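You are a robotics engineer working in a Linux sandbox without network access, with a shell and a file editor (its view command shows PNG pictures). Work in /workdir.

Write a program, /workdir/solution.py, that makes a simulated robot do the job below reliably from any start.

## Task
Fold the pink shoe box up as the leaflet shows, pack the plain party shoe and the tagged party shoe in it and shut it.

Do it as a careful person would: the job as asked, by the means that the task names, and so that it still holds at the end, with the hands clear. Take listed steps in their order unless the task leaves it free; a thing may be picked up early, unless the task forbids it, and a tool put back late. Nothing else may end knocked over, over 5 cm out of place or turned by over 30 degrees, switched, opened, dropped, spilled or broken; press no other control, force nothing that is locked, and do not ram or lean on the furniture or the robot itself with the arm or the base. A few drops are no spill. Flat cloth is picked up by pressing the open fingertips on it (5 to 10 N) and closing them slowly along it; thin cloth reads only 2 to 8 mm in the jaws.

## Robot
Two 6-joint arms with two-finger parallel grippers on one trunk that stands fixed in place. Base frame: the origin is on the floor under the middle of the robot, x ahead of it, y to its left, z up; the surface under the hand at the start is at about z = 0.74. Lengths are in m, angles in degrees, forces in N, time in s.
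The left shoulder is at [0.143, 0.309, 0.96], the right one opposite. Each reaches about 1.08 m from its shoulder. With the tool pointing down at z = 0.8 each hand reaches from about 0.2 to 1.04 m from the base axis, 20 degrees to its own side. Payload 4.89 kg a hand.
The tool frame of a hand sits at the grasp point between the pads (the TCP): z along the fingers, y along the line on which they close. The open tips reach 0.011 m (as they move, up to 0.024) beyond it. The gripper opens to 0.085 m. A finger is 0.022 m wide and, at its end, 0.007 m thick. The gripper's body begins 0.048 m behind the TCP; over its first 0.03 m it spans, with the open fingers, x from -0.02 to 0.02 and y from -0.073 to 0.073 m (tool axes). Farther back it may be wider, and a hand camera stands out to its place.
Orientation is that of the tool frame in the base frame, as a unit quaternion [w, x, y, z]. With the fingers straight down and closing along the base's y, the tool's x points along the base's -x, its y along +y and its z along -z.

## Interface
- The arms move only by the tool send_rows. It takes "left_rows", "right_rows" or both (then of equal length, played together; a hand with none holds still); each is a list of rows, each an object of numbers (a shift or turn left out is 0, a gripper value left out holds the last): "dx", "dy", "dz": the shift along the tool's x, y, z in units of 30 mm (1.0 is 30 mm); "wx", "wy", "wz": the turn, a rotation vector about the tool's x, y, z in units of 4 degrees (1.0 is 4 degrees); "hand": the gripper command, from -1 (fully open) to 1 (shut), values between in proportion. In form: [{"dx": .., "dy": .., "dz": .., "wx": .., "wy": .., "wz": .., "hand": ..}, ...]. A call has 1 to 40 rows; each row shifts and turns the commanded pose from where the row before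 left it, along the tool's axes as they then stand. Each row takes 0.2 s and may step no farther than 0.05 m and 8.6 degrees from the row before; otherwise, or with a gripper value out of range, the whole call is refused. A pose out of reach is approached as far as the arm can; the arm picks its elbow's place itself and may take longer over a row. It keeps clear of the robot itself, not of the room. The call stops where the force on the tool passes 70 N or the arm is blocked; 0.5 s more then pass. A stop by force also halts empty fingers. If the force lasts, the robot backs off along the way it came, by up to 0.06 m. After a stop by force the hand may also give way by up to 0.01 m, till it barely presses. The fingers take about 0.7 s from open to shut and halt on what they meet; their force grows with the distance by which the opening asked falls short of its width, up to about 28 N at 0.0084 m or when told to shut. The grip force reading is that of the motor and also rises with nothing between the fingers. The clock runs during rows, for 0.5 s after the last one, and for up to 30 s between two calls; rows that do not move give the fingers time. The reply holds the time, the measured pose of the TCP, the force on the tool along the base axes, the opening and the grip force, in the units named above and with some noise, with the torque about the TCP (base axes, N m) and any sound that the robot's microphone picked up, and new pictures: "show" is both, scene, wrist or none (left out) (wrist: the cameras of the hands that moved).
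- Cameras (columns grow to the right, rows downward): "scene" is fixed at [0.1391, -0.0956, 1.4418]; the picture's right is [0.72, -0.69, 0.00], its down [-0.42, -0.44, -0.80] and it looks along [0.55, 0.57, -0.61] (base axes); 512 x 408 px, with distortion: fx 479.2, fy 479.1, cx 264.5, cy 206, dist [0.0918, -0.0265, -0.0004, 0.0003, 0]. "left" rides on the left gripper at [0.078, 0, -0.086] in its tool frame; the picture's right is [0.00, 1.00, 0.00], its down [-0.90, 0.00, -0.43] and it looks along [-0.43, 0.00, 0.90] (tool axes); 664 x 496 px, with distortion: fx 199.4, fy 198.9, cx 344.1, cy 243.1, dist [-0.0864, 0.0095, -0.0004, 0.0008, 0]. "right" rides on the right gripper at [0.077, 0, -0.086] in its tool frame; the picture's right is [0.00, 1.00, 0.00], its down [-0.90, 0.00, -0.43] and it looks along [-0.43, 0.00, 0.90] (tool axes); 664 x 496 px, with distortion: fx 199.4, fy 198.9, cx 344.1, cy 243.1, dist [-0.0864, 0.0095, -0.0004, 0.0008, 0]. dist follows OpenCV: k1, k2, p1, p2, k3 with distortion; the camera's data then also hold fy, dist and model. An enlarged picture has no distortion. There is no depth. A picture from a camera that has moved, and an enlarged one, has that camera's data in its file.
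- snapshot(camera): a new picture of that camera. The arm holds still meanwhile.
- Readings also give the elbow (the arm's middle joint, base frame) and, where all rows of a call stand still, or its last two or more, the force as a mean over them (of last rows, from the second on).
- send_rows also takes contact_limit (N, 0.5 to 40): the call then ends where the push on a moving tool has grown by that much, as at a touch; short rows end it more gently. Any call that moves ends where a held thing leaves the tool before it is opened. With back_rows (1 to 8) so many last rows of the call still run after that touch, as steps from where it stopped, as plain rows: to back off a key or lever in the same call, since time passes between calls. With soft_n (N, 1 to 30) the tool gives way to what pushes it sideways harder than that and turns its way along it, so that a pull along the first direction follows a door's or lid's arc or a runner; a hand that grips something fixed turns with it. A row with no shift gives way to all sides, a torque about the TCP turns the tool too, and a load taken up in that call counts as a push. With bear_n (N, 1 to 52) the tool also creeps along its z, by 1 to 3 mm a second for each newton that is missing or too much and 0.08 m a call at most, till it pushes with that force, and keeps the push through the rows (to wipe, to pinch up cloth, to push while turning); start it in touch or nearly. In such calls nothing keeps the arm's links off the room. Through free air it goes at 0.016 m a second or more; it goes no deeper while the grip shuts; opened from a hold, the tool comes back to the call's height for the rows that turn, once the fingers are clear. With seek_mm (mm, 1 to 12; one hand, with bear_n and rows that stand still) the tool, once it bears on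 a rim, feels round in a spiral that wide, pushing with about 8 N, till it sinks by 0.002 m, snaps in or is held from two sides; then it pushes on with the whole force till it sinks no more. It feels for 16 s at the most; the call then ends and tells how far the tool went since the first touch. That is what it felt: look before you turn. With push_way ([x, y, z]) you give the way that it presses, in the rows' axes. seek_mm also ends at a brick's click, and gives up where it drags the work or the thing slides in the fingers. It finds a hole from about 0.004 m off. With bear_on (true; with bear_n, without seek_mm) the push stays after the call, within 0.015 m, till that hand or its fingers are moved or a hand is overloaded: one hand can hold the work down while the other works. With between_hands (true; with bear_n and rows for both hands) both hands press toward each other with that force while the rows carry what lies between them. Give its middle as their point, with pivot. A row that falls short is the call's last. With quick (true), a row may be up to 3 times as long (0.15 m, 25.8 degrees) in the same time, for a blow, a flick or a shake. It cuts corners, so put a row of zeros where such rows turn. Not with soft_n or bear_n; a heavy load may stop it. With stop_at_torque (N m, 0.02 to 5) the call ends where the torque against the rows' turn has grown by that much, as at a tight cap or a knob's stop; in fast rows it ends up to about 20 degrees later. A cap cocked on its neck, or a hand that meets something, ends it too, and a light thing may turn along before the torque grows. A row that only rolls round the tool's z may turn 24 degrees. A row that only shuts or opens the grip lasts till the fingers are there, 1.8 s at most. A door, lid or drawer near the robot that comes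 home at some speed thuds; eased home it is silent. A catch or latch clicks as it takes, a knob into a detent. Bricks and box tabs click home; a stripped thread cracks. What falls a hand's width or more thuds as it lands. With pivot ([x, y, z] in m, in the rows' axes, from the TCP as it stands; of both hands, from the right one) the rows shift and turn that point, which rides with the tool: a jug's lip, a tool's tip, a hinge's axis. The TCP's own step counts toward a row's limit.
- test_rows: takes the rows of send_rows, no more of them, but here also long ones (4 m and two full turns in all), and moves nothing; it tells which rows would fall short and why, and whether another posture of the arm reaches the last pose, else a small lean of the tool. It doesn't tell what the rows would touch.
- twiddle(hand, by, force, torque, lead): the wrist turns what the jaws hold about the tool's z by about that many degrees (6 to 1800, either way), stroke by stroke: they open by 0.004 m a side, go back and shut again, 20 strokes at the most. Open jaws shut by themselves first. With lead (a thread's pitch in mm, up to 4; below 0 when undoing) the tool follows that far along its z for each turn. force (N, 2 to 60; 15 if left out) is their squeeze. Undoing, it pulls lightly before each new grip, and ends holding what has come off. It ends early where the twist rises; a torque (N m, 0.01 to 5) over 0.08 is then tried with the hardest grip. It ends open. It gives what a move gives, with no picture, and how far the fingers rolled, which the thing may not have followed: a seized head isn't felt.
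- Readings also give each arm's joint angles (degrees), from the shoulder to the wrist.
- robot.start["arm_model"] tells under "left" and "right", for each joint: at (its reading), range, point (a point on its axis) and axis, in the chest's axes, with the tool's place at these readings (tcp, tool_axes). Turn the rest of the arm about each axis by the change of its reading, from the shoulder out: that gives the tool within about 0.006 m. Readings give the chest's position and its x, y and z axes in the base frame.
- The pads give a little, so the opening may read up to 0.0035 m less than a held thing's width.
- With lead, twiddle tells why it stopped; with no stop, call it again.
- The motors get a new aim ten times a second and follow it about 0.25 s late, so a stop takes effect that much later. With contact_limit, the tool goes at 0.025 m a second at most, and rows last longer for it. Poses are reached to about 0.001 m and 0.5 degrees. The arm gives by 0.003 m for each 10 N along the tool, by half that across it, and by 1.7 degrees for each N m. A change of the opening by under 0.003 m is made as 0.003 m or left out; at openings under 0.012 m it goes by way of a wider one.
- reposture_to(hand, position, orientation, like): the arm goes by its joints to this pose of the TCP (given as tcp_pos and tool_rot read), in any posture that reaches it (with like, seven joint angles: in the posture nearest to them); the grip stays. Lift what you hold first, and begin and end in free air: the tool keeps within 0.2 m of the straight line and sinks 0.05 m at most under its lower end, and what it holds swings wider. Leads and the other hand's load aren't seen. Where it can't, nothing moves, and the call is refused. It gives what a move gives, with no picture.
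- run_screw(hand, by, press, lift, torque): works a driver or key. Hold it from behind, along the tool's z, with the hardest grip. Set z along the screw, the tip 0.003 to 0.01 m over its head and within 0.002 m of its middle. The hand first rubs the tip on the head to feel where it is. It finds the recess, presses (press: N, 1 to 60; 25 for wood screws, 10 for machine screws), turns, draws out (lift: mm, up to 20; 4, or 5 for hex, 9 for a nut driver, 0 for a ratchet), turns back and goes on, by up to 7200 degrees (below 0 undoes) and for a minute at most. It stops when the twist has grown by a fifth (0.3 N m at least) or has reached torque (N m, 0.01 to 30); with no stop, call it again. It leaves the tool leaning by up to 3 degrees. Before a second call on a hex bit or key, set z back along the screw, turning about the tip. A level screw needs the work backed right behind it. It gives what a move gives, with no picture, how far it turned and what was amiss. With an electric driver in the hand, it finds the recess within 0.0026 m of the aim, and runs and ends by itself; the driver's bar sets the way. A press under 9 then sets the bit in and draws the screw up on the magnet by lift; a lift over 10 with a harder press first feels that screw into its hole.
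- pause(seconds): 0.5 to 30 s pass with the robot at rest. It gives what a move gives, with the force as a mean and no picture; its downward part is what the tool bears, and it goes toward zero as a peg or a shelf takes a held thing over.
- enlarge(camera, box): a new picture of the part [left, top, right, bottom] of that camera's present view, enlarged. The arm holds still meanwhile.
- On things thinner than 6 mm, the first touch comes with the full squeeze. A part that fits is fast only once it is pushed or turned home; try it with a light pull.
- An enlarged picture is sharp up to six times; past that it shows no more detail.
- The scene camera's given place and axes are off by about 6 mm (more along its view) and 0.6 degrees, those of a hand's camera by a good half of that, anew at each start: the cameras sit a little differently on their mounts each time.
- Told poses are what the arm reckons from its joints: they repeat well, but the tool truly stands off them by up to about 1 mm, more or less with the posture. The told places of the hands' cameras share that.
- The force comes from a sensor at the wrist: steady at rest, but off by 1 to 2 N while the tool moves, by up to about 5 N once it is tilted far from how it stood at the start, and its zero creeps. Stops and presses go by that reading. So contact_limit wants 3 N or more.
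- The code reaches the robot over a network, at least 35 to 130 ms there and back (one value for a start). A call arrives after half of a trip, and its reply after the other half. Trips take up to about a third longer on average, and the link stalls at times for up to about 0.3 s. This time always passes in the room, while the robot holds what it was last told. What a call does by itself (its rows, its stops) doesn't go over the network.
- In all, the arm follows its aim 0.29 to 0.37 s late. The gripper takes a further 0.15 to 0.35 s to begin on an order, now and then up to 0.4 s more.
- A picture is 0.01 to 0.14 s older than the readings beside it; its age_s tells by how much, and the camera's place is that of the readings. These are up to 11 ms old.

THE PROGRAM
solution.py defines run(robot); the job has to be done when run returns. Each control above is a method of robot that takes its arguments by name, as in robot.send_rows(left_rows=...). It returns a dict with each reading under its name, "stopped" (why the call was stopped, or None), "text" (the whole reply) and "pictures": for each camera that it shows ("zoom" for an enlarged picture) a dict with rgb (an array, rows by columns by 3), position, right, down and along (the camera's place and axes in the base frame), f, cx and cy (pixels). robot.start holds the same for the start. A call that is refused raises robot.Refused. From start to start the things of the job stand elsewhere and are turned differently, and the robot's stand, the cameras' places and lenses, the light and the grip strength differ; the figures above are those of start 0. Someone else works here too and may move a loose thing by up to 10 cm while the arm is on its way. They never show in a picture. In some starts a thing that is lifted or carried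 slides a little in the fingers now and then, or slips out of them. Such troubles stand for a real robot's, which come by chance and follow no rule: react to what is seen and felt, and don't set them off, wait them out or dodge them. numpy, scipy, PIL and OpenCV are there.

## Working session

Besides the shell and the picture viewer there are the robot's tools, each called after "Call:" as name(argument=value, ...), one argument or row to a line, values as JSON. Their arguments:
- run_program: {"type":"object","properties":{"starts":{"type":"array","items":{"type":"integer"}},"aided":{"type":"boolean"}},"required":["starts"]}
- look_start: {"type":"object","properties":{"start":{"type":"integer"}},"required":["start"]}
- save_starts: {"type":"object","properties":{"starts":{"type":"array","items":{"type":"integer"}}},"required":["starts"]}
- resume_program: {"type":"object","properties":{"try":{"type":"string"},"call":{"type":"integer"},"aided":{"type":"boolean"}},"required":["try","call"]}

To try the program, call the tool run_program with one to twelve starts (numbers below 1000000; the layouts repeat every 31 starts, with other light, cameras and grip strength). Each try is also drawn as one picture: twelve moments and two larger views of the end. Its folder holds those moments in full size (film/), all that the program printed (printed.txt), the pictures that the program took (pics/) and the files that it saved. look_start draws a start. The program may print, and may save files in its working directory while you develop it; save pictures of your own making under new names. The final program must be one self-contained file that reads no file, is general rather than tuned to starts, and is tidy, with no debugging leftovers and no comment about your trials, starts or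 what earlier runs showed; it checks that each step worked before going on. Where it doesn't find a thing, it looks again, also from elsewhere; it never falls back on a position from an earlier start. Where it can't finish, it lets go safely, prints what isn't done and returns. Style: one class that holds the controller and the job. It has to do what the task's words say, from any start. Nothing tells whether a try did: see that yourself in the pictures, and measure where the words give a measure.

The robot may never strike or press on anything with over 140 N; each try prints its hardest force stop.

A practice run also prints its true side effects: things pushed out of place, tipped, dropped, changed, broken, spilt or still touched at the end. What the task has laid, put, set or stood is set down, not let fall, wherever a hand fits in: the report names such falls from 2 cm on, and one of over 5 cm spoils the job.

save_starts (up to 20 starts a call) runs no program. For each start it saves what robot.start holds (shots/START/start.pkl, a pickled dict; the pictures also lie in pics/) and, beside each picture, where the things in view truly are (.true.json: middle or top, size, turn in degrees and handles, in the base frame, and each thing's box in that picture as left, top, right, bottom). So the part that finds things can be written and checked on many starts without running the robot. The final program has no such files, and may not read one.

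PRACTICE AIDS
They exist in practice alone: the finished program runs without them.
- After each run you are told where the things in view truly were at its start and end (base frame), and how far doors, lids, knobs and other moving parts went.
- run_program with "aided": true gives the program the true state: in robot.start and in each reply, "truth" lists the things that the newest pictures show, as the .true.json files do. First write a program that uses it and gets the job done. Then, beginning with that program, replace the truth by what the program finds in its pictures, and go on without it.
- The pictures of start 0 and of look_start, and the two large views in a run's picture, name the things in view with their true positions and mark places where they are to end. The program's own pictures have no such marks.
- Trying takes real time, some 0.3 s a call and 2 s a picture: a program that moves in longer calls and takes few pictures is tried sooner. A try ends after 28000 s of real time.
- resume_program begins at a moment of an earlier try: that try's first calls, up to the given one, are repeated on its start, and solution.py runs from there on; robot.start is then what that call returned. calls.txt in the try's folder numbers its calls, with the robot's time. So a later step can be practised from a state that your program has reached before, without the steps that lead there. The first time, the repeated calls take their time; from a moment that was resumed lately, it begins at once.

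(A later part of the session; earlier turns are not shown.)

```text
truly, parts that move: pink shoe box left front ear turns from 90 (shut) to 0 (open) degrees: -0 at the start, -52.3 to 159.8 on the way, 89.6 at the end; pink shoe box left inner wall turns from 90 (shut) to 0 (open) degrees: 0 at the start, 0 to 134.1 on the way, 94.5 at the end; pink shoe box left wall top turns from 90 (shut) to 0 (open) degrees: 0 at the start, -0.8 to 90.6 on the way, 85.9 at the end; pink shoe box left outer wall turns from 90 (shut) to 0 (open) degrees: 0 at the start, -0.1 to 90.5 on the way, 89.6 at the end; pink shoe box front wall turns from 90 (shut) to 0 (open) degrees: 0 at the start, 0 to 153.1 on the way, 89.2 at the end; pink shoe box right inner wall turns from 90 (shut) to 0 (open) degrees: 0 at the start, 0 to 123.8 on the way, 95 at the end; pink shoe box right back ear turns from 90 (shut) to 0 (open) degrees: 0 at the start, -58.9 to 154.9 on the way, 89.6 at the end; pink shoe box right wall top turns from 90 (shut) to 0 (open) degrees: 0 at the start, 0 to 88.1 on the way, 84.5 at the end
The box is folded, packed and shut.

start 445: the program ran to its end; ended at 751 s after 327 calls; force stops 0; side effects: none; picture: runs/130_start445/film.png
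truly, at the start (base frame, m): pink shoe box middle [0.534, -0.047, 0.741], turned -116.0 degrees; plain party shoe middle [0.893, 0.076, 0.76], turned -81.0 degrees; pink shoe box inside top [0.538, -0.049, 0.743], turned -116.0 degrees; tagged party shoe middle [0.428, -0.311, 0.76], turned -46.0 degrees; pink shoe box left front ear middle [0.505, 0.119, 0.741], turned to -0.0 degrees (shut 90.0, open 0.0); pink shoe box left inner wall middle [0.627, 0.141, 0.741], turned to 0.0 degrees (shut 90.0, open 0.0); pink shoe box left wall top middle [0.612, 0.11, 0.741], turned to 0.0 degrees (shut 90.0, open 0.0); pink shoe box left outer wall middle [0.596, 0.079, 0.741], turned to 0.0 degrees (shut 90.0, open 0.0); pink shoe box front wall middle [0.444, -0.003, 0.741], turned to 0.0 degrees (shut 90.0, open 0.0); pink shoe box left back ear middle [0.683, 0.031, 0.741], turned to 0.0 degrees (shut 90.0, open 0.0); steel shank middle [0.451, -0.56, 0.779], turned 135.0 degrees; leaflet middle [0.897, -0.359, 0.873], turned -137.0 degrees; pink shoe box right lid wing middle [0.662, -0.244, 0.741], turned to 0.0 degrees (shut 90.0, open 0.0); pink shoe box right back ear middle [0.563, -0.213, 0.741], turned to 0.0 degrees (shut 90.0, open 0.0); pink shoe box back wall middle [0.625, -0.091, 0.741], turned to -0.0 degrees (shut 90.0, open 0.0); pink shoe box right inner wall middle [0.442, -0.235, 0.741], turned to 0.0 degrees (shut 90.0, open 0.0)
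truly, at the end (base frame, m): pink shoe box right wall top middle [0.566, -0.123, 0.805], turned to 85.9 degrees (shut 90.0, open 0.0); pink shoe box left wall top middle [0.65, 0.07, 0.805], turned to 87.4 degrees (shut 90.0, open 0.0); pink shoe box right lid wing middle [0.568, -0.116, 0.778], turned to 88.6 degrees (shut 90.0, open 0.0); pink shoe box left lid wing middle [0.646, 0.063, 0.779], turned to 87.9 degrees (shut 90.0, open 0.0); pink shoe box right outer wall middle [0.565, -0.126, 0.773], turned to 89.6 degrees (shut 90.0, open 0.0); pink shoe box right inner wall middle [0.568, -0.12, 0.774], turned to 93.9 degrees (shut 90.0, open 0.0); pink shoe box left outer wall middle [0.651, 0.073, 0.773], turned to 89.6 degrees (shut 90.0, open 0.0); pink shoe box left inner wall middle [0.649, 0.067, 0.774], turned to 93.0 degrees (shut 90.0, open 0.0); pink shoe box lid middle [0.608, -0.027, 0.802], turned to 90.8 degrees (shut 90.0, open 0.0); pink shoe box front wall middle [0.544, 0.001, 0.773], turned to 89.2 degrees (shut 90.0, open 0.0); pink shoe box tuck flap middle [0.547, 0.0, 0.772], turned to 88.8 degrees (shut 90.0, open 0.0); pink shoe box back wall middle [0.671, -0.054, 0.773], turned to 91.2 degrees (shut 90.0, open 0.0); leaflet middle [0.897, -0.359, 0.873], turned -137.0 degrees
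truly, parts that move: pink shoe box left front ear turns from 90 (shut) to 0 (open) degrees: -0 at the start, -57.6 to 157.7 on the way, 89.6 at the end; pink shoe box left inner wall turns from 90 (shut) to 0 (open) degrees: 0 at the start, 0 to 132.1 on the way, 93 at the end; pink shoe box left wall top turns from 90 (shut) to 0 (open) degrees: 0 at the start, -0.7 to 92.8 on the way, 87.4 at the end; pink shoe box left outer wall turns from 90 (shut) to 0 (open) degrees: 0 at the start, -0.1 to 90.6 on the way, 89.6 at the end; pink shoe box front wall turns from 90 (shut) to 0 (open) degrees: 0 at the start, 0 to 154.6 on the way, 89.2 at the end; pink shoe box left back ear turns from 90 (shut) to 0 (open) degrees: 0 at the start, -59.6 to 157.4 on the way, 89.6 at the end; pink shoe box right lid wing turns from 90 (shut) to 0 (open) degrees: 0 at the start, 0 to 95.2 on the way, 88.6 at the end; pink shoe box right back ear turns from 90 (shut) to 0 (open) degrees: 0 at the start, -59.6 to 153.3 on the way, 89.6 at the end
The box is folded, packed and shut.

start 446: the program ran to its end; ended at 775 s after 341 calls; force stops 0; side effects: none; picture: runs/130_start446/film.png
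truly, at the start (base frame, m): pink shoe box middle [0.664, 0.011, 0.741], turned -156.0 degrees; plain party shoe middle [1.017, -0.013, 0.76], turned -18.0 degrees; pink shoe box inside top [0.666, 0.007, 0.743], turned -156.0 degrees; tagged party shoe middle [0.543, -0.284, 0.76], turned -48.0 degrees; pink shoe box left front ear middle [0.748, 0.157, 0.741], turned to -0.0 degrees (shut 90.0, open 0.0); pink shoe box front wall middle [0.624, 0.103, 0.741], turned to 0.0 degrees (shut 90.0, open 0.0); steel shank middle [0.557, -0.524, 0.779], turned 135.0 degrees; leather sole middle [0.473, -0.552, 0.782], turned 135.0 degrees; pink shoe box right lid wing middle [0.635, -0.222, 0.741], turned to 0.0 degrees (shut 90.0, open 0.0); pink shoe box left outer wall middle [0.792, 0.068, 0.741], turned to 0.0 degrees (shut 90.0, open 0.0); sole rest middle [0.491, -0.534, 0.77], turned 135.0 degrees; pink shoe box left wall top middle [0.824, 0.082, 0.741], turned to 0.0 degrees (shut 90.0, open 0.0); pink shoe box left inner wall middle [0.855, 0.096, 0.741], turned to 0.0 degrees (shut 90.0, open 0.0); pink shoe box right front ear middle [0.5, 0.047, 0.741], turned to -0.0 degrees (shut 90.0, open 0.0); pink shoe box tuck flap middle [0.783, -0.259, 0.741], turned to -0.0 degrees (shut 90.0, open 0.0); pink shoe box right back ear middle [0.58, -0.135, 0.741], turned to 0.0 degrees (shut 90.0, open 0.0)
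truly, at the end (base frame, m): pink shoe box right wall top middle [0.585, -0.123, 0.805], turned to 87.2 degrees (shut 90.0, open 0.0); pink shoe box left wall top middle [0.668, 0.07, 0.805], turned to 88.0 degrees (shut 90.0, open 0.0); pink shoe box right lid wing middle [0.587, -0.116, 0.779], turned to 87.9 degrees (shut 90.0, open 0.0); pink shoe box left lid wing middle [0.664, 0.064, 0.779], turned to 87.9 degrees (shut 90.0, open 0.0); pink shoe box left front ear middle [0.633, 0.085, 0.772], turned to 89.6 degrees (shut 90.0, open 0.0); pink shoe box right outer wall middle [0.583, -0.126, 0.773], turned to 89.6 degrees (shut 90.0, open 0.0); pink shoe box right inner wall middle [0.586, -0.12, 0.774], turned to 93.2 degrees (shut 90.0, open 0.0); pink shoe box left outer wall middle [0.669, 0.073, 0.773], turned to 89.6 degrees (shut 90.0, open 0.0); pink shoe box left inner wall middle [0.667, 0.067, 0.774], turned to 92.4 degrees (shut 90.0, open 0.0); pink shoe box lid middle [0.627, -0.026, 0.803], turned to 90.4 degrees (shut 90.0, open 0.0); pink shoe box tuck flap middle [0.565, 0.0, 0.773], turned to 89.3 degrees (shut 90.0, open 0.0); pink shoe box front wall middle [0.563, 0.001, 0.773], turned to 89.1 degrees (shut 90.0, open 0.0); steel shank middle [0.557, -0.524, 0.779], turned 135.0 degrees
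truly, parts that move: pink shoe box left front ear turns from 90 (shut) to 0 (open) degrees: -0 at the start, -51.4 to 158.8 on the way, 89.6 at the end; pink shoe box front wall turns from 90 (shut) to 0 (open) degrees: 0 at the start, 0 to 152.8 on the way, 89.1 at the end; pink shoe box right lid wing turns from 90 (shut) to 0 (open) degrees: 0 at the start, -0.4 to 93.5 on the way, 87.9 at the end; pink shoe box left outer wall turns from 90 (shut) to 0 (open) degrees: 0 at the start, 0 to 90.6 on the way, 89.6 at the end; pink shoe box left wall top turns from 90 (shut) to 0 (open) degrees: 0 at the start, -0.8 to 92.9 on the way, 88 at the end; pink shoe box left inner wall turns from 90 (shut) to 0 (open) degrees: 0 at the start, 0 to 132.5 on the way, 92.4 at the end; pink shoe box right front ear turns from 90 (shut) to 0 (open) degrees: -0 at the start, -51.4 to 153.7 on the way, 89.6 at the end; pink shoe box tuck flap turns from 90 (shut) to 0 (open) degrees: -0 at the start, -1.4 to 119.7 on the way, 89.3 at the end
The box is folded, packed and shut.

start 447: the program ran to its end; ended at 776 s after 326 calls; force stops 0; side effects: none; picture: runs/130_start447/film.png
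truly, at the start (base frame, m): pink shoe box middle [0.664, -0.038, 0.741], turned -149.0 degrees; plain party shoe middle [0.977, -0.06, 0.76], turned -42.0 degrees; pink shoe box inside top [0.666, -0.041, 0.743], turned -149.0 degrees; tagged party shoe middle [0.592, -0.37, 0.76], turned -30.0 degrees; pink shoe box right back ear middle [0.598, -0.193, 0.741], turned to 0.0 degrees (shut 90.0, open 0.0); pink shoe box right lid wing middle [0.664, -0.273, 0.741], turned to 0.0 degrees (shut 90.0, open 0.0); pink shoe box front wall middle [0.613, 0.048, 0.741], turned to 0.0 degrees (shut 90.0, open 0.0); pink shoe box left front ear middle [0.73, 0.117, 0.741], turned to -0.0 degrees (shut 90.0, open 0.0); pink shoe box right inner wall middle [0.485, -0.145, 0.741], turned to 0.0 degrees (shut 90.0, open 0.0); pink shoe box right wall top middle [0.514, -0.128, 0.741], turned to 0.0 degrees (shut 90.0, open 0.0); pink shoe box right outer wall middle [0.544, -0.11, 0.741], turned to 0.0 degrees (shut 90.0, open 0.0); steel shank middle [0.522, -0.56, 0.779], turned 135.0 degrees; pink shoe box lid middle [0.766, -0.209, 0.741], turned to -0.0 degrees (shut 90.0, open 0.0); pink shoe box right front ear middle [0.496, -0.023, 0.741], turned to -0.0 degrees (shut 90.0, open 0.0); pink shoe box back wall middle [0.716, -0.124, 0.741], turned to -0.0 degrees (shut 90.0, open 0.0); pink shoe box left outer wall middle [0.784, 0.034, 0.741], turned to 0.0 degrees (shut 90.0, open 0.0)
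truly, at the end (base frame, m): pink shoe box right wall top middle [0.59, -0.125, 0.805], turned to 87.6 degrees (shut 90.0, open 0.0); pink shoe box left wall top middle [0.672, 0.069, 0.805], turned to 86.3 degrees (shut 90.0, open 0.0); pink shoe box right lid wing middle [0.592, -0.118, 0.78], turned to 88.4 degrees (shut 90.0, open 0.0); pink shoe box left lid wing middle [0.668, 0.062, 0.78], turned to 87.9 degrees (shut 90.0, open 0.0); pink shoe box right outer wall middle [0.589, -0.128, 0.773], turned to 89.6 degrees (shut 90.0, open 0.0); pink shoe box right inner wall middle [0.592, -0.122, 0.774], turned to 92.3 degrees (shut 90.0, open 0.0); pink shoe box left outer wall middle [0.673, 0.072, 0.773], turned to 89.6 degrees (shut 90.0, open 0.0); pink shoe box left inner wall middle [0.67, 0.066, 0.774], turned to 94.0 degrees (shut 90.0, open 0.0); pink shoe box lid middle [0.631, -0.028, 0.803], turned to 89.9 degrees (shut 90.0, open 0.0); pink shoe box tuck flap middle [0.57, -0.003, 0.774], turned to 89.7 degrees (shut 90.0, open 0.0); pink shoe box front wall middle [0.567, -0.001, 0.773], turned to 89.2 degrees (shut 90.0, open 0.0); pink shoe box back wall middle [0.694, -0.055, 0.773], turned to 91.1 degrees (shut 90.0, open 0.0)
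truly, parts that move: pink shoe box right back ear turns from 90 (shut) to 0 (open) degrees: 0 at the start, -61 to 154.2 on the way, 89.6 at the end; pink shoe box right lid wing turns from 90 (shut) to 0 (open) degrees: 0 at the start, -0.5 to 94.8 on the way, 88.4 at the end; pink shoe box front wall turns from 90 (shut) to 0 (open) degrees: 0 at the start, 0 to 152.1 on the way, 89.2 at the end; pink shoe box left front ear turns from 90 (shut) to 0 (open) degrees: -0 at the start, -49 to 161.6 on the way, 89.6 at the end; pink shoe box right inner wall turns from 90 (shut) to 0 (open) degrees: 0 at the start, 0 to 126.4 on the way, 92.3 at the end; pink shoe box right wall top turns from 90 (shut) to 0 (open) degrees: 0 at the start, 0 to 91.9 on the way, 87.6 at the end; pink shoe box right outer wall turns from 90 (shut) to 0 (open) degrees: 0 at the start, -0.1 to 90.5 on the way, 89.6 at the end; pink shoe box lid turns from 90 (shut) to 0 (open) degrees: -0 at the start, -3.7 to 89.9 on the way, 89.9 at the end
The box is folded, packed and shut.

start 448: the program ran to its end; ended at 740 s after 326 calls; force stops 0; side effects: none; picture: runs/130_start448/film.png
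truly, at the start (base frame, m): pink shoe box middle [0.704, 0.084, 0.741], turned -143.0 degrees; plain party shoe middle [1.001, 0.085, 0.76], turned -48.0 degrees; pink shoe box inside top [0.707, 0.081, 0.743], turned -143.0 degrees; tagged party shoe middle [0.63, -0.249, 0.76], turned -35.0 degrees; pink shoe box left front ear middle [0.754, 0.245, 0.741], turned to -0.0 degrees (shut 90.0, open 0.0); pink shoe box front wall middle [0.644, 0.165, 0.741], turned to 0.0 degrees (shut 90.0, open 0.0); pink shoe box left outer wall middle [0.816, 0.168, 0.741], turned to 0.0 degrees (shut 90.0, open 0.0); pink shoe box left wall top middle [0.844, 0.189, 0.741], turned to 0.0 degrees (shut 90.0, open 0.0); pink shoe box left inner wall middle [0.872, 0.209, 0.741], turned to 0.0 degrees (shut 90.0, open 0.0); pink shoe box right inner wall middle [0.536, -0.041, 0.741], turned to 0.0 degrees (shut 90.0, open 0.0); pink shoe box right back ear middle [0.654, -0.077, 0.741], turned to 0.0 degrees (shut 90.0, open 0.0); pink shoe box right wall top middle [0.564, -0.02, 0.741], turned to 0.0 degrees (shut 90.0, open 0.0); pink shoe box right front ear middle [0.536, 0.083, 0.741], turned to -0.0 degrees (shut 90.0, open 0.0); pink shoe box right outer wall middle [0.592, 0.001, 0.741], turned to 0.0 degrees (shut 90.0, open 0.0); pink shoe box left back ear middle [0.873, 0.086, 0.741], turned to 0.0 degrees (shut 90.0, open 0.0); pink shoe box right lid wing middle [0.728, -0.149, 0.741], turned to 0.0 degrees (shut 90.0, open 0.0)
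truly, at the end (base frame, m): pink shoe box right wall top middle [0.566, -0.123, 0.805], turned to 85.5 degrees (shut 90.0, open 0.0); pink shoe box left wall top middle [0.648, 0.071, 0.805], turned to 84.9 degrees (shut 90.0, open 0.0); pink shoe box right lid wing middle [0.569, -0.115, 0.779], turned to 89.0 degrees (shut 90.0, open 0.0); pink shoe box left lid wing middle [0.645, 0.065, 0.779], turned to 87.9 degrees (shut 90.0, open 0.0); pink shoe box right outer wall middle [0.565, -0.126, 0.773], turned to 89.6 degrees (shut 90.0, open 0.0); pink shoe box right inner wall middle [0.568, -0.119, 0.774], turned to 93.9 degrees (shut 90.0, open 0.0); pink shoe box left outer wall middle [0.65, 0.074, 0.773], turned to 89.6 degrees (shut 90.0, open 0.0); pink shoe box left inner wall middle [0.647, 0.068, 0.774], turned to 95.5 degrees (shut 90.0, open 0.0); pink shoe box lid middle [0.608, -0.026, 0.803], turned to 90.3 degrees (shut 90.0, open 0.0); pink shoe box tuck flap middle [0.546, 0.0, 0.773], turned to 89.3 degrees (shut 90.0, open 0.0); pink shoe box front wall middle [0.543, 0.001, 0.773], turned to 89.2 degrees (shut 90.0, open 0.0); pink shoe box back wall middle [0.67, -0.052, 0.773], turned to 91.1 degrees (shut 90.0, open 0.0); steel shank middle [0.522, -0.489, 0.779], turned 135.0 degrees; leather sole middle [0.438, -0.516, 0.782], turned 135.0 degrees; sole rest middle [0.456, -0.499, 0.77], turned 135.0 degrees
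truly, parts that move: pink shoe box left front ear turns from 90 (shut) to 0 (open) degrees: -0 at the start, -49.9 to 158.9 on the way, 89.6 at the end; pink shoe box front wall turns from 90 (shut) to 0 (open) degrees: 0 at the start, 0 to 152.4 on the way, 89.2 at the end; pink shoe box left outer wall turns from 90 (shut) to 0 (open) degrees: 0 at the start, 0 to 90.5 on the way, 89.6 at the end; pink shoe box left wall top turns from 90 (shut) to 0 (open) degrees: 0 at the start, -0.7 to 90.1 on the way, 84.9 at the end; pink shoe box left inner wall turns from 90 (shut) to 0 (open) degrees: 0 at the start, 0 to 132.8 on the way, 95.5 at the end; pink shoe box right inner wall turns from 90 (shut) to 0 (open) degrees: 0 at the start, 0 to 123.8 on the way, 93.9 at the end; pink shoe box right back ear turns from 90 (shut) to 0 (open) degrees: 0 at the start, -58.3 to 153.1 on the way, 89.6 at the end; pink shoe box right wall top turns from 90 (shut) to 0 (open) degrees: 0 at the start, 0 to 89.2 on the way, 85.5 at the end
The box is folded, packed and shut.

start 449: the program ran to its end; ended at 758 s after 340 calls; force stops 0; side effects: none; picture: runs/130_start449/film.png
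truly, at the start (base frame, m): pink shoe box middle [0.63, 0.035, 0.741], turned -120.0 degrees; plain party shoe middle [0.991, 0.069, 0.76], turned -43.0 degrees; pink shoe box inside top [0.633, 0.033, 0.743], turned -120.0 degrees; tagged party shoe middle [0.577, -0.283, 0.76], turned -68.0 degrees; pink shoe box right back ear middle [0.646, -0.133, 0.741], turned to 0.0 degrees (shut 90.0, open 0.0); pink shoe box right lid wing middle [0.742, -0.171, 0.741], turned to 0.0 degrees (shut 90.0, open 0.0); pink shoe box right inner wall middle [0.524, -0.146, 0.741], turned to 0.0 degrees (shut 90.0, open 0.0); pink shoe box left front ear middle [0.613, 0.202, 0.741], turned to -0.0 degrees (shut 90.0, open 0.0); pink shoe box right wall top middle [0.541, -0.116, 0.741], turned to 0.0 degrees (shut 90.0, open 0.0); pink shoe box left inner wall middle [0.735, 0.215, 0.741], turned to 0.0 degrees (shut 90.0, open 0.0); pink shoe box right outer wall middle [0.559, -0.086, 0.741], turned to 0.0 degrees (shut 90.0, open 0.0); pink shoe box left wall top middle [0.718, 0.186, 0.741], turned to 0.0 degrees (shut 90.0, open 0.0); pink shoe box left outer wall middle [0.7, 0.155, 0.741], turned to 0.0 degrees (shut 90.0, open 0.0); steel shank middle [0.522, -0.489, 0.779], turned 135.0 degrees; pink shoe box lid middle [0.802, -0.066, 0.741], turned to -0.0 degrees (shut 90.0, open 0.0); pink shoe box back wall middle [0.716, -0.016, 0.741], turned to -0.0 degrees (shut 90.0, open 0.0)
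truly, at the end (base frame, m): pink shoe box right wall top middle [0.569, -0.126, 0.805], turned to 86.6 degrees (shut 90.0, open 0.0); pink shoe box left wall top middle [0.652, 0.067, 0.805], turned to 87.6 degrees (shut 90.0, open 0.0); pink shoe box right lid wing middle [0.571, -0.119, 0.779], turned to 87.9 degrees (shut 90.0, open 0.0); pink shoe box right outer wall middle [0.567, -0.129, 0.773], turned to 89.6 degrees (shut 90.0, open 0.0); pink shoe box left lid wing middle [0.648, 0.06, 0.779], turned to 87.9 degrees (shut 90.0, open 0.0); pink shoe box right inner wall middle [0.57, -0.123, 0.774], turned to 93.8 degrees (shut 90.0, open 0.0); pink shoe box left outer wall middle [0.653, 0.07, 0.773], turned to 89.6 degrees (shut 90.0, open 0.0); pink shoe box left inner wall middle [0.651, 0.064, 0.774], turned to 92.8 degrees (shut 90.0, open 0.0); pink shoe box lid middle [0.611, -0.03, 0.802], turned to 90.7 degrees (shut 90.0, open 0.0); pink shoe box front wall middle [0.547, -0.002, 0.773], turned to 89.2 degrees (shut 90.0, open 0.0); pink shoe box tuck flap middle [0.549, -0.003, 0.772], turned to 88.9 degrees (shut 90.0, open 0.0); pink shoe box back wall middle [0.673, -0.057, 0.773], turned to 91.2 degrees (shut 90.0, open 0.0); steel shank middle [0.522, -0.489, 0.779], turned 135.0 degrees; leather sole middle [0.438, -0.516, 0.782], turned 135.0 degrees; sole rest middle [0.456, -0.499, 0.77], turned 135.0 degrees
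truly, parts that move: pink shoe box right back ear turns from 90 (shut) to 0 (open) degrees: 0 at the start, -68.7 to 154.6 on the way, 89.6 at the end; pink shoe box right lid wing turns from 90 (shut) to 0 (open) degrees: 0 at the start, -0.4 to 93.8 on the way, 87.9 at the end; pink shoe box right inner wall turns from 90 (shut) to 0 (open) degrees: 0 at the start, 0 to 128.4 on the way, 93.8 at the end; pink shoe box left front ear turns from 90 (shut) to 0 (open) degrees: -0 at the start, -48.8 to 159.2 on the way, 89.6 at the end; pink shoe box right wall top turns from 90 (shut) to 0 (open) degrees: 0 at the start, 0 to 91.5 on the way, 86.6 at the end; pink shoe box left inner wall turns from 90 (shut) to 0 (open) degrees: 0 at the start, 0 to 132.2 on the way, 92.8 at the end; pink shoe box right outer wall turns from 90 (shut) to 0 (open) degrees: 0 at the start, -0.1 to 90.5 on the way, 89.6 at the end; pink shoe box left wall top turns from 90 (shut) to 0 (open) degrees: 0 at the start, -0.8 to 92.6 on the way, 87.6 at the end
The box is folded, packed and shut.

start 450: the program ran to its end; ended at 780 s after 348 calls; force stops 1, the hardest at 70 N; side effects: none; picture: runs/130_start450/film.png
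truly, at the start (base frame, m): pink shoe box middle [0.632, -0.021, 0.741], turned -127.0 degrees; plain party shoe middle [1.024, -0.012, 0.76], turned -69.0 degrees; pink shoe box inside top [0.635, -0.023, 0.743], turned -127.0 degrees; tagged party shoe middle [0.628, -0.32, 0.76], turned -25.0 degrees; pink shoe box right inner wall middle [0.508, -0.189, 0.741], turned to 0.0 degrees (shut 90.0, open 0.0); pink shoe box right wall top middle [0.528, -0.161, 0.741], turned to 0.0 degrees (shut 90.0, open 0.0); pink shoe box right back ear middle [0.631, -0.189, 0.741], turned to 0.0 degrees (shut 90.0, open 0.0); pink shoe box right outer wall middle [0.549, -0.133, 0.741], turned to 0.0 degrees (shut 90.0, open 0.0); pink shoe box right lid wing middle [0.722, -0.237, 0.741], turned to 0.0 degrees (shut 90.0, open 0.0); pink shoe box right front ear middle [0.472, -0.071, 0.741], turned to -0.0 degrees (shut 90.0, open 0.0); pink shoe box left front ear middle [0.633, 0.148, 0.741], turned to -0.0 degrees (shut 90.0, open 0.0); steel shank middle [0.557, -0.524, 0.779], turned 135.0 degrees; pink shoe box back wall middle [0.713, -0.08, 0.741], turned to -0.0 degrees (shut 90.0, open 0.0); leather sole middle [0.473, -0.552, 0.782], turned 135.0 degrees; sole rest middle [0.491, -0.534, 0.77], turned 135.0 degrees; pink shoe box front wall middle [0.552, 0.039, 0.741], turned to 0.0 degrees (shut 90.0, open 0.0)
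truly, at the end (base frame, m): pink shoe box right wall top middle [0.595, -0.115, 0.805], turned to 85.6 degrees (shut 90.0, open 0.0); pink shoe box left wall top middle [0.679, 0.077, 0.805], turned to 86.9 degrees (shut 90.0, open 0.0); pink shoe box right lid wing middle [0.597, -0.108, 0.779], turned to 88.2 degrees (shut 90.0, open 0.0); pink shoe box left lid wing middle [0.676, 0.071, 0.779], turned to 87.9 degrees (shut 90.0, open 0.0); pink shoe box right outer wall middle [0.594, -0.118, 0.773], turned to 89.6 degrees (shut 90.0, open 0.0); pink shoe box right inner wall middle [0.596, -0.112, 0.774], turned to 94.6 degrees (shut 90.0, open 0.0); pink shoe box left outer wall middle [0.681, 0.08, 0.773], turned to 89.6 degrees (shut 90.0, open 0.0); pink shoe box left inner wall middle [0.678, 0.074, 0.774], turned to 93.5 degrees (shut 90.0, open 0.0); pink shoe box lid middle [0.637, -0.019, 0.802], turned to 90.6 degrees (shut 90.0, open 0.0); pink shoe box front wall middle [0.574, 0.009, 0.773], turned to 89.2 degrees (shut 90.0, open 0.0); pink shoe box tuck flap middle [0.576, 0.008, 0.772], turned to 89.0 degrees (shut 90.0, open 0.0); steel shank middle [0.557, -0.524, 0.779], turned 135.0 degrees
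truly, parts that move: pink shoe box right inner wall turns from 90 (shut) to 0 (open) degrees: 0 at the start, 0 to 123.7 on the way, 94.6 at the end; pink shoe box right wall top turns from 90 (shut) to 0 (open) degrees: 0 at the start, 0 to 89.9 on the way, 85.6 at the end; pink shoe box right back ear turns from 90 (shut) to 0 (open) degrees: 0 at the start, -61.2 to 154.5 on the way, 89.6 at the end; pink shoe box right outer wall turns from 90 (shut) to 0 (open) degrees: 0 at the start, 0 to 90.9 on the way, 89.6 at the end; pink shoe box right lid wing turns from 90 (shut) to 0 (open) degrees: 0 at the start, -0.3 to 94 on the way, 88.2 at the end; pink shoe box right front ear turns from 90 (shut) to 0 (open) degrees: -0 at the start, -48.3 to 158.6 on the way, 89.6 at the end; pink shoe box left front ear turns from 90 (shut) to 0 (open) degrees: -0 at the start, -48.3 to 159.3 on the way, 89.6 at the end; pink shoe box back wall turns from 90 (shut) to 0 (open) degrees: -0 at the start, -0.3 to 156.8 on the way, 91.2 at the end
The box is folded, packed and shut.

start 452: the program ran to its end; ended at 782 s after 347 calls; force stops 0; side effects: none; picture: runs/130_start452/film.png
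truly, at the start (base frame, m): pink shoe box middle [0.704, -0.004, 0.741], turned -126.0 degrees; plain party shoe middle [1.043, 0.02, 0.76], turned -62.0 degrees; pink shoe box inside top [0.708, -0.006, 0.743], turned -126.0 degrees; tagged party shoe middle [0.706, -0.328, 0.76], turned -57.0 degrees; steel shank middle [0.592, -0.489, 0.779], turned 135.0 degrees; leather sole middle [0.509, -0.516, 0.782], turned 135.0 degrees; sole rest middle [0.527, -0.499, 0.77], turned 135.0 degrees; pink shoe box right lid wing middle [0.796, -0.22, 0.741], turned to 0.0 degrees (shut 90.0, open 0.0); pink shoe box right back ear middle [0.704, -0.172, 0.741], turned to 0.0 degrees (shut 90.0, open 0.0); pink shoe box left front ear middle [0.704, 0.165, 0.741], turned to -0.0 degrees (shut 90.0, open 0.0); pink shoe box right inner wall middle [0.581, -0.173, 0.741], turned to 0.0 degrees (shut 90.0, open 0.0); unsoled court shoe middle [0.421, -0.604, 0.83], turned 135.0 degrees; pink shoe box front wall middle [0.623, 0.056, 0.741], turned to 0.0 degrees (shut 90.0, open 0.0); pink shoe box right wall top middle [0.601, -0.145, 0.741], turned to 0.0 degrees (shut 90.0, open 0.0); pink shoe box right outer wall middle [0.622, -0.117, 0.741], turned to 0.0 degrees (shut 90.0, open 0.0); pink shoe box left outer wall middle [0.787, 0.109, 0.741], turned to 0.0 degrees (shut 90.0, open 0.0)
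truly, at the end (base frame, m): pink shoe box right wall top middle [0.575, -0.139, 0.805], turned to 86.1 degrees (shut 90.0, open 0.0); pink shoe box left wall top middle [0.655, 0.056, 0.805], turned to 86.7 degrees (shut 90.0, open 0.0); pink shoe box right lid wing middle [0.577, -0.132, 0.78], turned to 87.9 degrees (shut 90.0, open 0.0); pink shoe box left lid wing middle [0.651, 0.05, 0.78], turned to 87.9 degrees (shut 90.0, open 0.0); pink shoe box right outer wall middle [0.574, -0.142, 0.773], turned to 89.6 degrees (shut 90.0, open 0.0); pink shoe box right inner wall middle [0.576, -0.136, 0.774], turned to 94.2 degrees (shut 90.0, open 0.0); pink shoe box left outer wall middle [0.656, 0.059, 0.773], turned to 89.6 degrees (shut 90.0, open 0.0); pink shoe box left inner wall middle [0.653, 0.053, 0.774], turned to 93.7 degrees (shut 90.0, open 0.0); pink shoe box lid middle [0.615, -0.042, 0.803], turned to 89.9 degrees (shut 90.0, open 0.0); pink shoe box tuck flap middle [0.553, -0.016, 0.774], turned to 89.7 degrees (shut 90.0, open 0.0); pink shoe box front wall middle [0.55, -0.015, 0.773], turned to 89.2 degrees (shut 90.0, open 0.0); pink shoe box back wall middle [0.678, -0.067, 0.773], turned to 91.2 degrees (shut 90.0, open 0.0); steel shank middle [0.592, -0.489, 0.779], turned 135.0 degrees; leather sole middle [0.509, -0.516, 0.782], turned 135.0 degrees; sole rest middle [0.527, -0.499, 0.77], turned 135.0 degrees
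truly, parts that move: pink shoe box right lid wing turns from 90 (shut) to 0 (open) degrees: 0 at the start, -0.2 to 94.8 on the way, 87.9 at the end; pink shoe box right back ear turns from 90 (shut) to 0 (open) degrees: 0 at the start, -69.8 to 158.7 on the way, 89.6 at the end; pink shoe box left front ear turns from 90 (shut) to 0 (open) degrees: -0 at the start, -48.1 to 159.5 on the way, 89.6 at the end; pink shoe box right inner wall turns from 90 (shut) to 0 (open) degrees: 0 at the start, 0 to 130.5 on the way, 94.2 at the end; pink shoe box front wall turns from 90 (shut) to 0 (open) degrees: 0 at the start, 0 to 151.9 on the way, 89.2 at the end; pink shoe box right wall top turns from 90 (shut) to 0 (open) degrees: 0 at the start, 0 to 91.2 on the way, 86.1 at the end; pink shoe box right outer wall turns from 90 (shut) to 0 (open) degrees: 0 at the start, 0 to 90.7 on the way, 89.6 at the end; pink shoe box left outer wall turns from 90 (shut) to 0 (open) degrees: 0 at the start, -0.1 to 90.5 on the way, 89.6 at the end
The box is folded, packed and shut.

start 520: the program ran to its end; ended at 778 s after 341 calls; force stops 0; side effects: none; picture: runs/130_start520/film.png
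truly, at the start (base frame, m): pink shoe box middle [0.374, 0.472, 0.741], turned -79.0 degrees; plain party shoe middle [0.635, 0.69, 0.76], turned -22.0 degrees; pink shoe box inside top [0.378, 0.473, 0.743], turned -79.0 degrees; tagged party shoe middle [0.616, 0.164, 0.76], turned -41.0 degrees; steel shank middle [0.665, -0.027, 0.779], turned 180.0 degrees; leather sole middle [0.625, -0.105, 0.782], turned 180.0 degrees; sole rest middle [0.625, -0.08, 0.77], turned -180.0 degrees; pink shoe box back wall middle [0.473, 0.492, 0.741], turned to -0.0 degrees (shut 90.0, open 0.0); unsoled court shoe middle [0.625, -0.229, 0.83], turned -180.0 degrees; pink shoe box lid middle [0.57, 0.512, 0.741], turned to -0.0 degrees (shut 90.0, open 0.0); pink shoe box right back ear middle [0.498, 0.358, 0.741], turned to 0.0 degrees (shut 90.0, open 0.0); pink shoe box left back ear middle [0.445, 0.625, 0.741], turned to 0.0 degrees (shut 90.0, open 0.0); pink shoe box right outer wall middle [0.402, 0.335, 0.741], turned to 0.0 degrees (shut 90.0, open 0.0); pink shoe box right lid wing middle [0.595, 0.394, 0.741], turned to 0.0 degrees (shut 90.0, open 0.0); pink shoe box left outer wall middle [0.346, 0.61, 0.741], turned to 0.0 degrees (shut 90.0, open 0.0); pink shoe box left lid wing middle [0.548, 0.63, 0.741], turned to 0.0 degrees (shut 90.0, open 0.0)
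truly, at the end (base frame, m): pink shoe box right wall top middle [0.564, 0.097, 0.805], turned to 87.8 degrees (shut 90.0, open 0.0); pink shoe box left wall top middle [0.668, 0.281, 0.805], turned to 86.9 degrees (shut 90.0, open 0.0); pink shoe box right lid wing middle [0.567, 0.105, 0.779], turned to 88.6 degrees (shut 90.0, open 0.0); pink shoe box left lid wing middle [0.663, 0.275, 0.779], turned to 87.9 degrees (shut 90.0, open 0.0); pink shoe box right outer wall middle [0.563, 0.095, 0.773], turned to 89.6 degrees (shut 90.0, open 0.0); pink shoe box right inner wall middle [0.566, 0.101, 0.774], turned to 91.9 degrees (shut 90.0, open 0.0); leaflet middle [0.835, 0.366, 0.873], turned -92.0 degrees; pink shoe box left outer wall middle [0.669, 0.284, 0.773], turned to 89.6 degrees (shut 90.0, open 0.0); pink shoe box left inner wall middle [0.666, 0.278, 0.774], turned to 93.5 degrees (shut 90.0, open 0.0); pink shoe box lid middle [0.616, 0.189, 0.803], turned to 90.0 degrees (shut 90.0, open 0.0); leather sole middle [0.625, -0.105, 0.782], turned 180.0 degrees; steel shank middle [0.665, -0.027, 0.779], turned 180.0 degrees; pink shoe box tuck flap middle [0.558, 0.222, 0.774], turned to 89.7 degrees (shut 90.0, open 0.0); pink shoe box front wall middle [0.555, 0.223, 0.773], turned to 89.1 degrees (shut 90.0, open 0.0); pink shoe box back wall middle [0.675, 0.156, 0.773], turned to 91.2 degrees (shut 90.0, open 0.0); sole rest middle [0.625, -0.08, 0.77], turned -180.0 degrees
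truly, parts that move: pink shoe box back wall turns from 90 (shut) to 0 (open) degrees: -0 at the start, -0.5 to 155.9 on the way, 91.2 at the end; pink shoe box lid turns from 90 (shut) to 0 (open) degrees: -0 at the start, -1.1 to 90 on the way, 90 at the end; pink shoe box right back ear turns from 90 (shut) to 0 (open) degrees: 0 at the start, -57.7 to 153.3 on the way, 89.6 at the end; pink shoe box left back ear turns from 90 (shut) to 0 (open) degrees: 0 at the start, -57.7 to 156.4 on the way, 89.6 at the end; pink shoe box right outer wall turns from 90 (shut) to 0 (open) degrees: 0 at the start, -0.1 to 90.8 on the way, 89.6 at the end; pink shoe box right lid wing turns from 90 (shut) to 0 (open) degrees: 0 at the start, -1.5 to 95.3 on the way, 88.6 at the end; pink shoe box left outer wall turns from 90 (shut) to 0 (open) degrees: 0 at the start, -0.1 to 90.6 on the way, 89.6 at the end; pink shoe box left lid wing turns from 90 (shut) to 0 (open) degrees: 0 at the start, -0.2 to 94.1 on the way, 87.9 at the end
The box is folded, packed and shut.

start 524: the program ran to its end; ended at 819 s after 376 calls; force stops 0; side effects: none; picture: runs/130_start524/film.png
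truly, at the start (base frame, m): pink shoe box middle [0.398, 0.392, 0.741], turned -93.0 degrees; plain party shoe middle [0.572, 0.662, 0.76], turned 1.0 degrees; pink shoe box inside top [0.402, 0.392, 0.743], turned -93.0 degrees; tagged party shoe middle [0.589, 0.097, 0.76], turned 9.0 degrees; steel shank middle [0.665, -0.077, 0.779], turned 180.0 degrees; leather sole middle [0.625, -0.155, 0.782], turned 180.0 degrees; sole rest middle [0.625, -0.13, 0.77], turned -180.0 degrees; pink shoe box left outer wall middle [0.406, 0.532, 0.741], turned to 0.0 degrees (shut 90.0, open 0.0); pink shoe box left wall top middle [0.408, 0.567, 0.741], turned to 0.0 degrees (shut 90.0, open 0.0); pink shoe box left back ear middle [0.505, 0.522, 0.741], turned to 0.0 degrees (shut 90.0, open 0.0); pink shoe box left inner wall middle [0.41, 0.601, 0.741], turned to 0.0 degrees (shut 90.0, open 0.0); pink shoe box left front ear middle [0.307, 0.534, 0.741], turned to -0.0 degrees (shut 90.0, open 0.0); pink shoe box right back ear middle [0.489, 0.25, 0.741], turned to 0.0 degrees (shut 90.0, open 0.0); pink shoe box right inner wall middle [0.386, 0.183, 0.741], turned to 0.0 degrees (shut 90.0, open 0.0); pink shoe box right lid wing middle [0.592, 0.26, 0.741], turned to 0.0 degrees (shut 90.0, open 0.0); pink shoe box back wall middle [0.499, 0.386, 0.741], turned to -0.0 degrees (shut 90.0, open 0.0)
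truly, at the end (base frame, m): pink shoe box right wall top middle [0.564, 0.05, 0.805], turned to 86.5 degrees (shut 90.0, open 0.0); pink shoe box left wall top middle [0.679, 0.226, 0.805], turned to 86.7 degrees (shut 90.0, open 0.0); pink shoe box right lid wing middle [0.567, 0.056, 0.779], turned to 88.3 degrees (shut 90.0, open 0.0); pink shoe box left lid wing middle [0.674, 0.22, 0.779], turned to 87.9 degrees (shut 90.0, open 0.0); pink shoe box right outer wall middle [0.562, 0.047, 0.773], turned to 89.6 degrees (shut 90.0, open 0.0); pink shoe box right inner wall middle [0.566, 0.053, 0.774], turned to 93.5 degrees (shut 90.0, open 0.0); pink shoe box left outer wall middle [0.68, 0.229, 0.773], turned to 89.6 degrees (shut 90.0, open 0.0); pink shoe box left inner wall middle [0.677, 0.223, 0.774], turned to 93.6 degrees (shut 90.0, open 0.0); leaflet middle [0.837, 0.415, 0.873], turned -89.0 degrees; pink shoe box lid middle [0.621, 0.138, 0.802], turned to 90.6 degrees (shut 90.0, open 0.0); leather sole middle [0.625, -0.155, 0.782], turned 180.0 degrees; steel shank middle [0.665, -0.077, 0.779], turned 180.0 degrees; pink shoe box front wall middle [0.563, 0.176, 0.773], turned to 89.2 degrees (shut 90.0, open 0.0); pink shoe box tuck flap middle [0.566, 0.174, 0.772], turned to 89.0 degrees (shut 90.0, open 0.0); pink shoe box back wall middle [0.678, 0.1, 0.773], turned to 91.2 degrees (shut 90.0, open 0.0); sole rest middle [0.625, -0.13, 0.77], turned -180.0 degrees
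truly, parts that move: pink shoe box left outer wall turns from 90 (shut) to 0 (open) degrees: 0 at the start, -0.1 to 90.6 on the way, 89.6 at the end; pink shoe box left wall top turns from 90 (shut) to 0 (open) degrees: 0 at the start, -0.7 to 91.8 on the way, 86.7 at the end; pink shoe box left back ear turns from 90 (shut) to 0 (open) degrees: 0 at the start, -56.8 to 157.1 on the way, 89.6 at the end; pink shoe box left inner wall turns from 90 (shut) to 0 (open) degrees: 0 at the start, 0 to 130.7 on the way, 93.6 at the end; pink shoe box left front ear turns from 90 (shut) to 0 (open) degrees: -0 at the start, -18.8 to 158.9 on the way, 89.6 at the end; pink shoe box right back ear turns from 90 (shut) to 0 (open) degrees: 0 at the start, -56.8 to 155 on the way, 89.6 at the end; pink shoe box right inner wall turns from 90 (shut) to 0 (open) degrees: 0 at the start, 0 to 123.3 on the way, 93.5 at the end; pink shoe box right lid wing turns from 90 (shut) to 0 (open) degrees: 0 at the start, 0 to 93.7 on the way, 88.3 at the end
The box is folded, packed and shut.
```

```bash
cd /workdir/dev; cat ends.py; python3 ends.py 130; cmp ../solution.py ../runs/130_start524/solution.py && echo same; grep -n "#" ../solution.py; grep -n "^class \|^def \|open(\|pickle\|truth" ../solution.py
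```

```text
"ends.py RUNPREFIX : the packed box before shutting, and the last picture, for each start"
import glob,sys,cv2,numpy as np
def crop(f):
    im=cv2.imread(f); g=np.log(cv2.GaussianBlur(im,(0,0),2).astype(np.float32)+6)
    m=np.uint8((g[...,0]+g[...,2]-2*g[...,1]>0.19)&(im.mean(2)>55)); m[260:]=0
    n,l,st,c=cv2.connectedComponentsWithStats(cv2.dilate(m,np.ones((9,9)))); x,y=c[1+st[1:,4].argmax()].astype(int)
    return np.pad(im,((110,110),(110,110),(0,0)))[y+15:y+205,x+5:x+215]
tiles=[]
for d in sorted(glob.glob(f'/workdir/runs/{sys.argv[1]}_start*')):
    R=sorted(glob.glob(d+'/pics/*_right.png')); t=np.vstack([crop(R[-6]),crop(R[-1])]).copy()
    cv2.putText(t,d.split('start')[1],(4,16),0,.55,(0,255,255),2); tiles.append(t)
tiles+=[0*tiles[0]]*(-len(tiles)%6)
cv2.imwrite('/workdir/pics/ends.png',np.vstack([np.hstack(tiles[i:i+6]) for i in range(0,len(tiles),6)]))
same
185:    # Moving the hands
352:    # Seeing
663:    # Handling the card
851:    # Folding the tray
1065:    # Packing the shoes
1275:    # Shutting the lid
1381:    # The job
24:def vec(*x):
28:def unit(v):
32:def sin(a):
36:def cos(a):
40:def wrap(a):
44:def turn(axis, degrees):
48:def tool(lean_u=0.0, lean_v=0.0, camera=180.0):
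55:def swing(first, last, count):
67:def place_of(state):
71:def finger_reach(gap):
76:def at_box(place):
81:def behind_heel(place):
86:class Halted(RuntimeError):
90:def mirrored(half):
94:def dotted(outline, spacing):
105:def blank():
128:def shoe():
138:def sample(image, at):
143:def climb(score, state, steps, rounds=3):
167:class BoxPacker:
1421:def run(robot):
```

View /workdir/pics/ends.png

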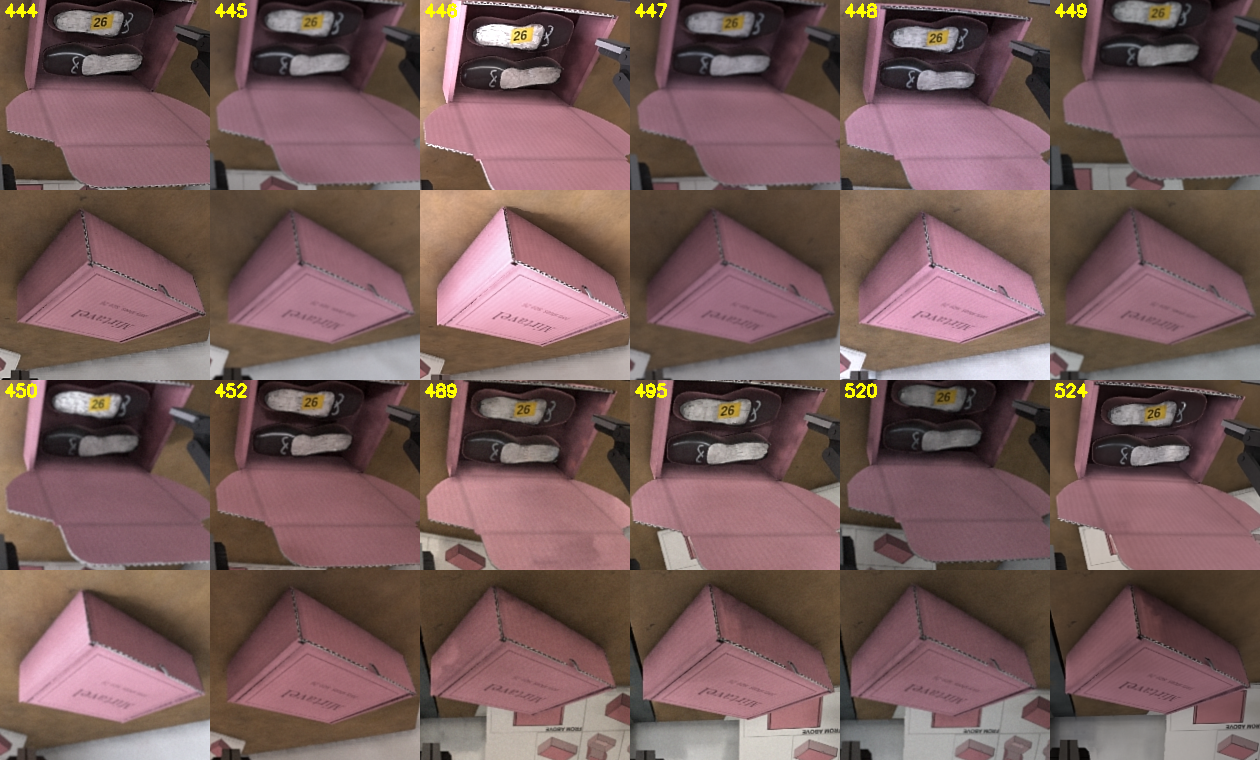

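```bash
cd /workdir; sed -n 1,24p solution.py; sed -n 160,185p solution.py; sed -n 1378,1423p solution.py; grep -n -i "trial\|start [0-9]\|debug\|earlier\|layout" solution.py
```

```text
"""Folds the shoe box from its flat blank, packs both shoes and shuts it.

Lengths are in mm, angles in degrees. The box frame has u from the front wall toward the lid, v to the left and z up
from the table; a side is 1 for left and -1 for right.
"""
import re
from contextlib import suppress
from itertools import product

import cv2
import numpy as np
from scipy.spatial.transform import Rotation

HAND = {1: 'left', -1: 'right'}
HANDS = tuple(HAND.values())
U, V, Z = np.eye(3)
TABLE = 740.0
PLACE = ('x', 'y', 'angle')
LID_HINGE = np.array([70.5, 0, 64.3])
FLAPS, EARS_OUT, LID, TUCK = (-70, 70, -241, 241), (-132, 135, -185, 185), (132, 250, -150, 150), (250, 323, -92, 92)
TRAY = (-80, 230, -170, 170)


def vec(*x):

PANELS, SHOE = blank(), shoe()
EDGES = {name: dotted(panel[3], 5) for name, panel in PANELS.items()}
STARTS = np.cumsum([len(points) for points, _ in EDGES.values()])[:-1]
EARS = np.concatenate([['ear' in name] * len(points) for name, (points, _) in EDGES.items()])


class BoxPacker:
    """The controller and the job."""

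    def __init__(self, robot):
        self.robot = robot
        self.now = robot.start
        self.aim, self.clicks = {}, 0
        self.gap = {h: min(85.0, self.width(h)) for h in HANDS}
        for h in HANDS:
            self.resync(h)
        self.state = dict.fromkeys(PLACE + tuple(PANELS), 0.0)
        self.loose, self.busy = set(), set()
        self.shoulders = {side: 1000 * np.add(self.now['arm_model'][h]['point'][0], self.now['chest position'])
                          for side, h in HAND.items()}
        self.table = dict(left=np.inf, right=-np.inf, origin=self.origin, axes=self.axes)
        self.shoes, self.packed = {}, None
        self.greys = {h: [] for h in HANDS}

    # Moving the hands
        wide = max(self.overlap({**shut, **dict.fromkeys(flaps, 50), 'lid': lid}, views) for lid in (0, 15, 30, 45))
        return self.overlap(shut, views) > wide and min(self.excess(shut, view) for view in views) < 12

    # The job

    def walls(self):
        self.achieve(self.raise_front, lambda: self.stands('front', 65), 'the front wall does not stand')
        self.achieve(self.raise_back, lambda: self.stands('back', 80), 'the back wall does not stand')

    def right_side(self):
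        self.build_side(-1)

    def left_side(self):
        self.build_side(1)

    def shoes_in(self):
        self.pack(1, -5, 0)
        self.achieve(self.push_back, self.at_back, 'the first shoe is not at the back')
        self.pack(-1, -29, 8)

    def shut(self):
        """Fold the tuck flap, which pushes the box back by some 25 mm, and close the lid."""
        self.arrange((575, -10, -22), [],
                     [(1, (-145, 105, 190), -50, 8), (1, (-88, 97, 112), -70, 0), (1, (35, 0, 198), -91, 0),
                      (-1, (-95, -150, 130), -45, -10), (-1, (145, -10, 60), 8, -10)], left=430, right=155, depth=368)
        self.achieve(self.fold_tuck, lambda: self.stands('tuck', 30), 'the tuck flap is not folded')
        self.achieve(self.close_lid, self.is_shut, 'the lid is not shut')

    def work(self):
        stages = [(self.calibrate, 'finding the blank'), (self.walls, 'the front and back walls'),
                  (self.right_side, 'the right wall'), (self.left_side, 'the left wall'),
                  (self.shoes_in, 'packing the shoes'), (self.shut, 'shutting the lid')]
        try:
            while stages:
                stages[0][0]()
                del stages[0]
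            print('The box is folded, packed and shut.')
        except (RuntimeError, ValueError, self.robot.Refused) as error:
            print(f'Stopped: {error}. Not done: {", ".join(name for _, name in stages)}.')
            with suppress(RuntimeError, self.robot.Refused):
                self.retreat()


def run(robot):
    BoxPacker(robot).work()
151:                    trial = {**state, key: state[key] + way * scale}
152:                    value = score(trial)
154:                        best, state = value, trial
482:                trial = {**state, **dict(zip(spread, x))}
483:                points, normals, _ = self.shape(trial)
484:                return [((self.faces(trial, view, points[found], normals[found]) - pixels) * across).sum(1)
485:                        + trial[view['hand'], 'blur'] for view, (found, pixels, across, _) in zip(views, matches)]
504:        trials = [{**self.state, **{key: self.state[key] + d for key, d in zip(PLACE, offset)}} for offset in offsets]
505:        state = max((climb(score, trial, steps, 2) for trial in trials), key=score)
565:            trials = places[:, None] + size * steps
566:            scores = self.shoe_score(views, trials.reshape(-1, 5), quorum).reshape(len(places), -1)
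567:            places = trials[range(len(places)), scores.argmax(1)]
633:        trials = sorted(({**self.state, 'x': x, 'y': y, 'angle': a} for x in range(400, 900, 80)
635:        return max((climb(score, trial, dict(x=32, y=32, angle=12), 4) for trial in trials[-6:]), key=score)
```

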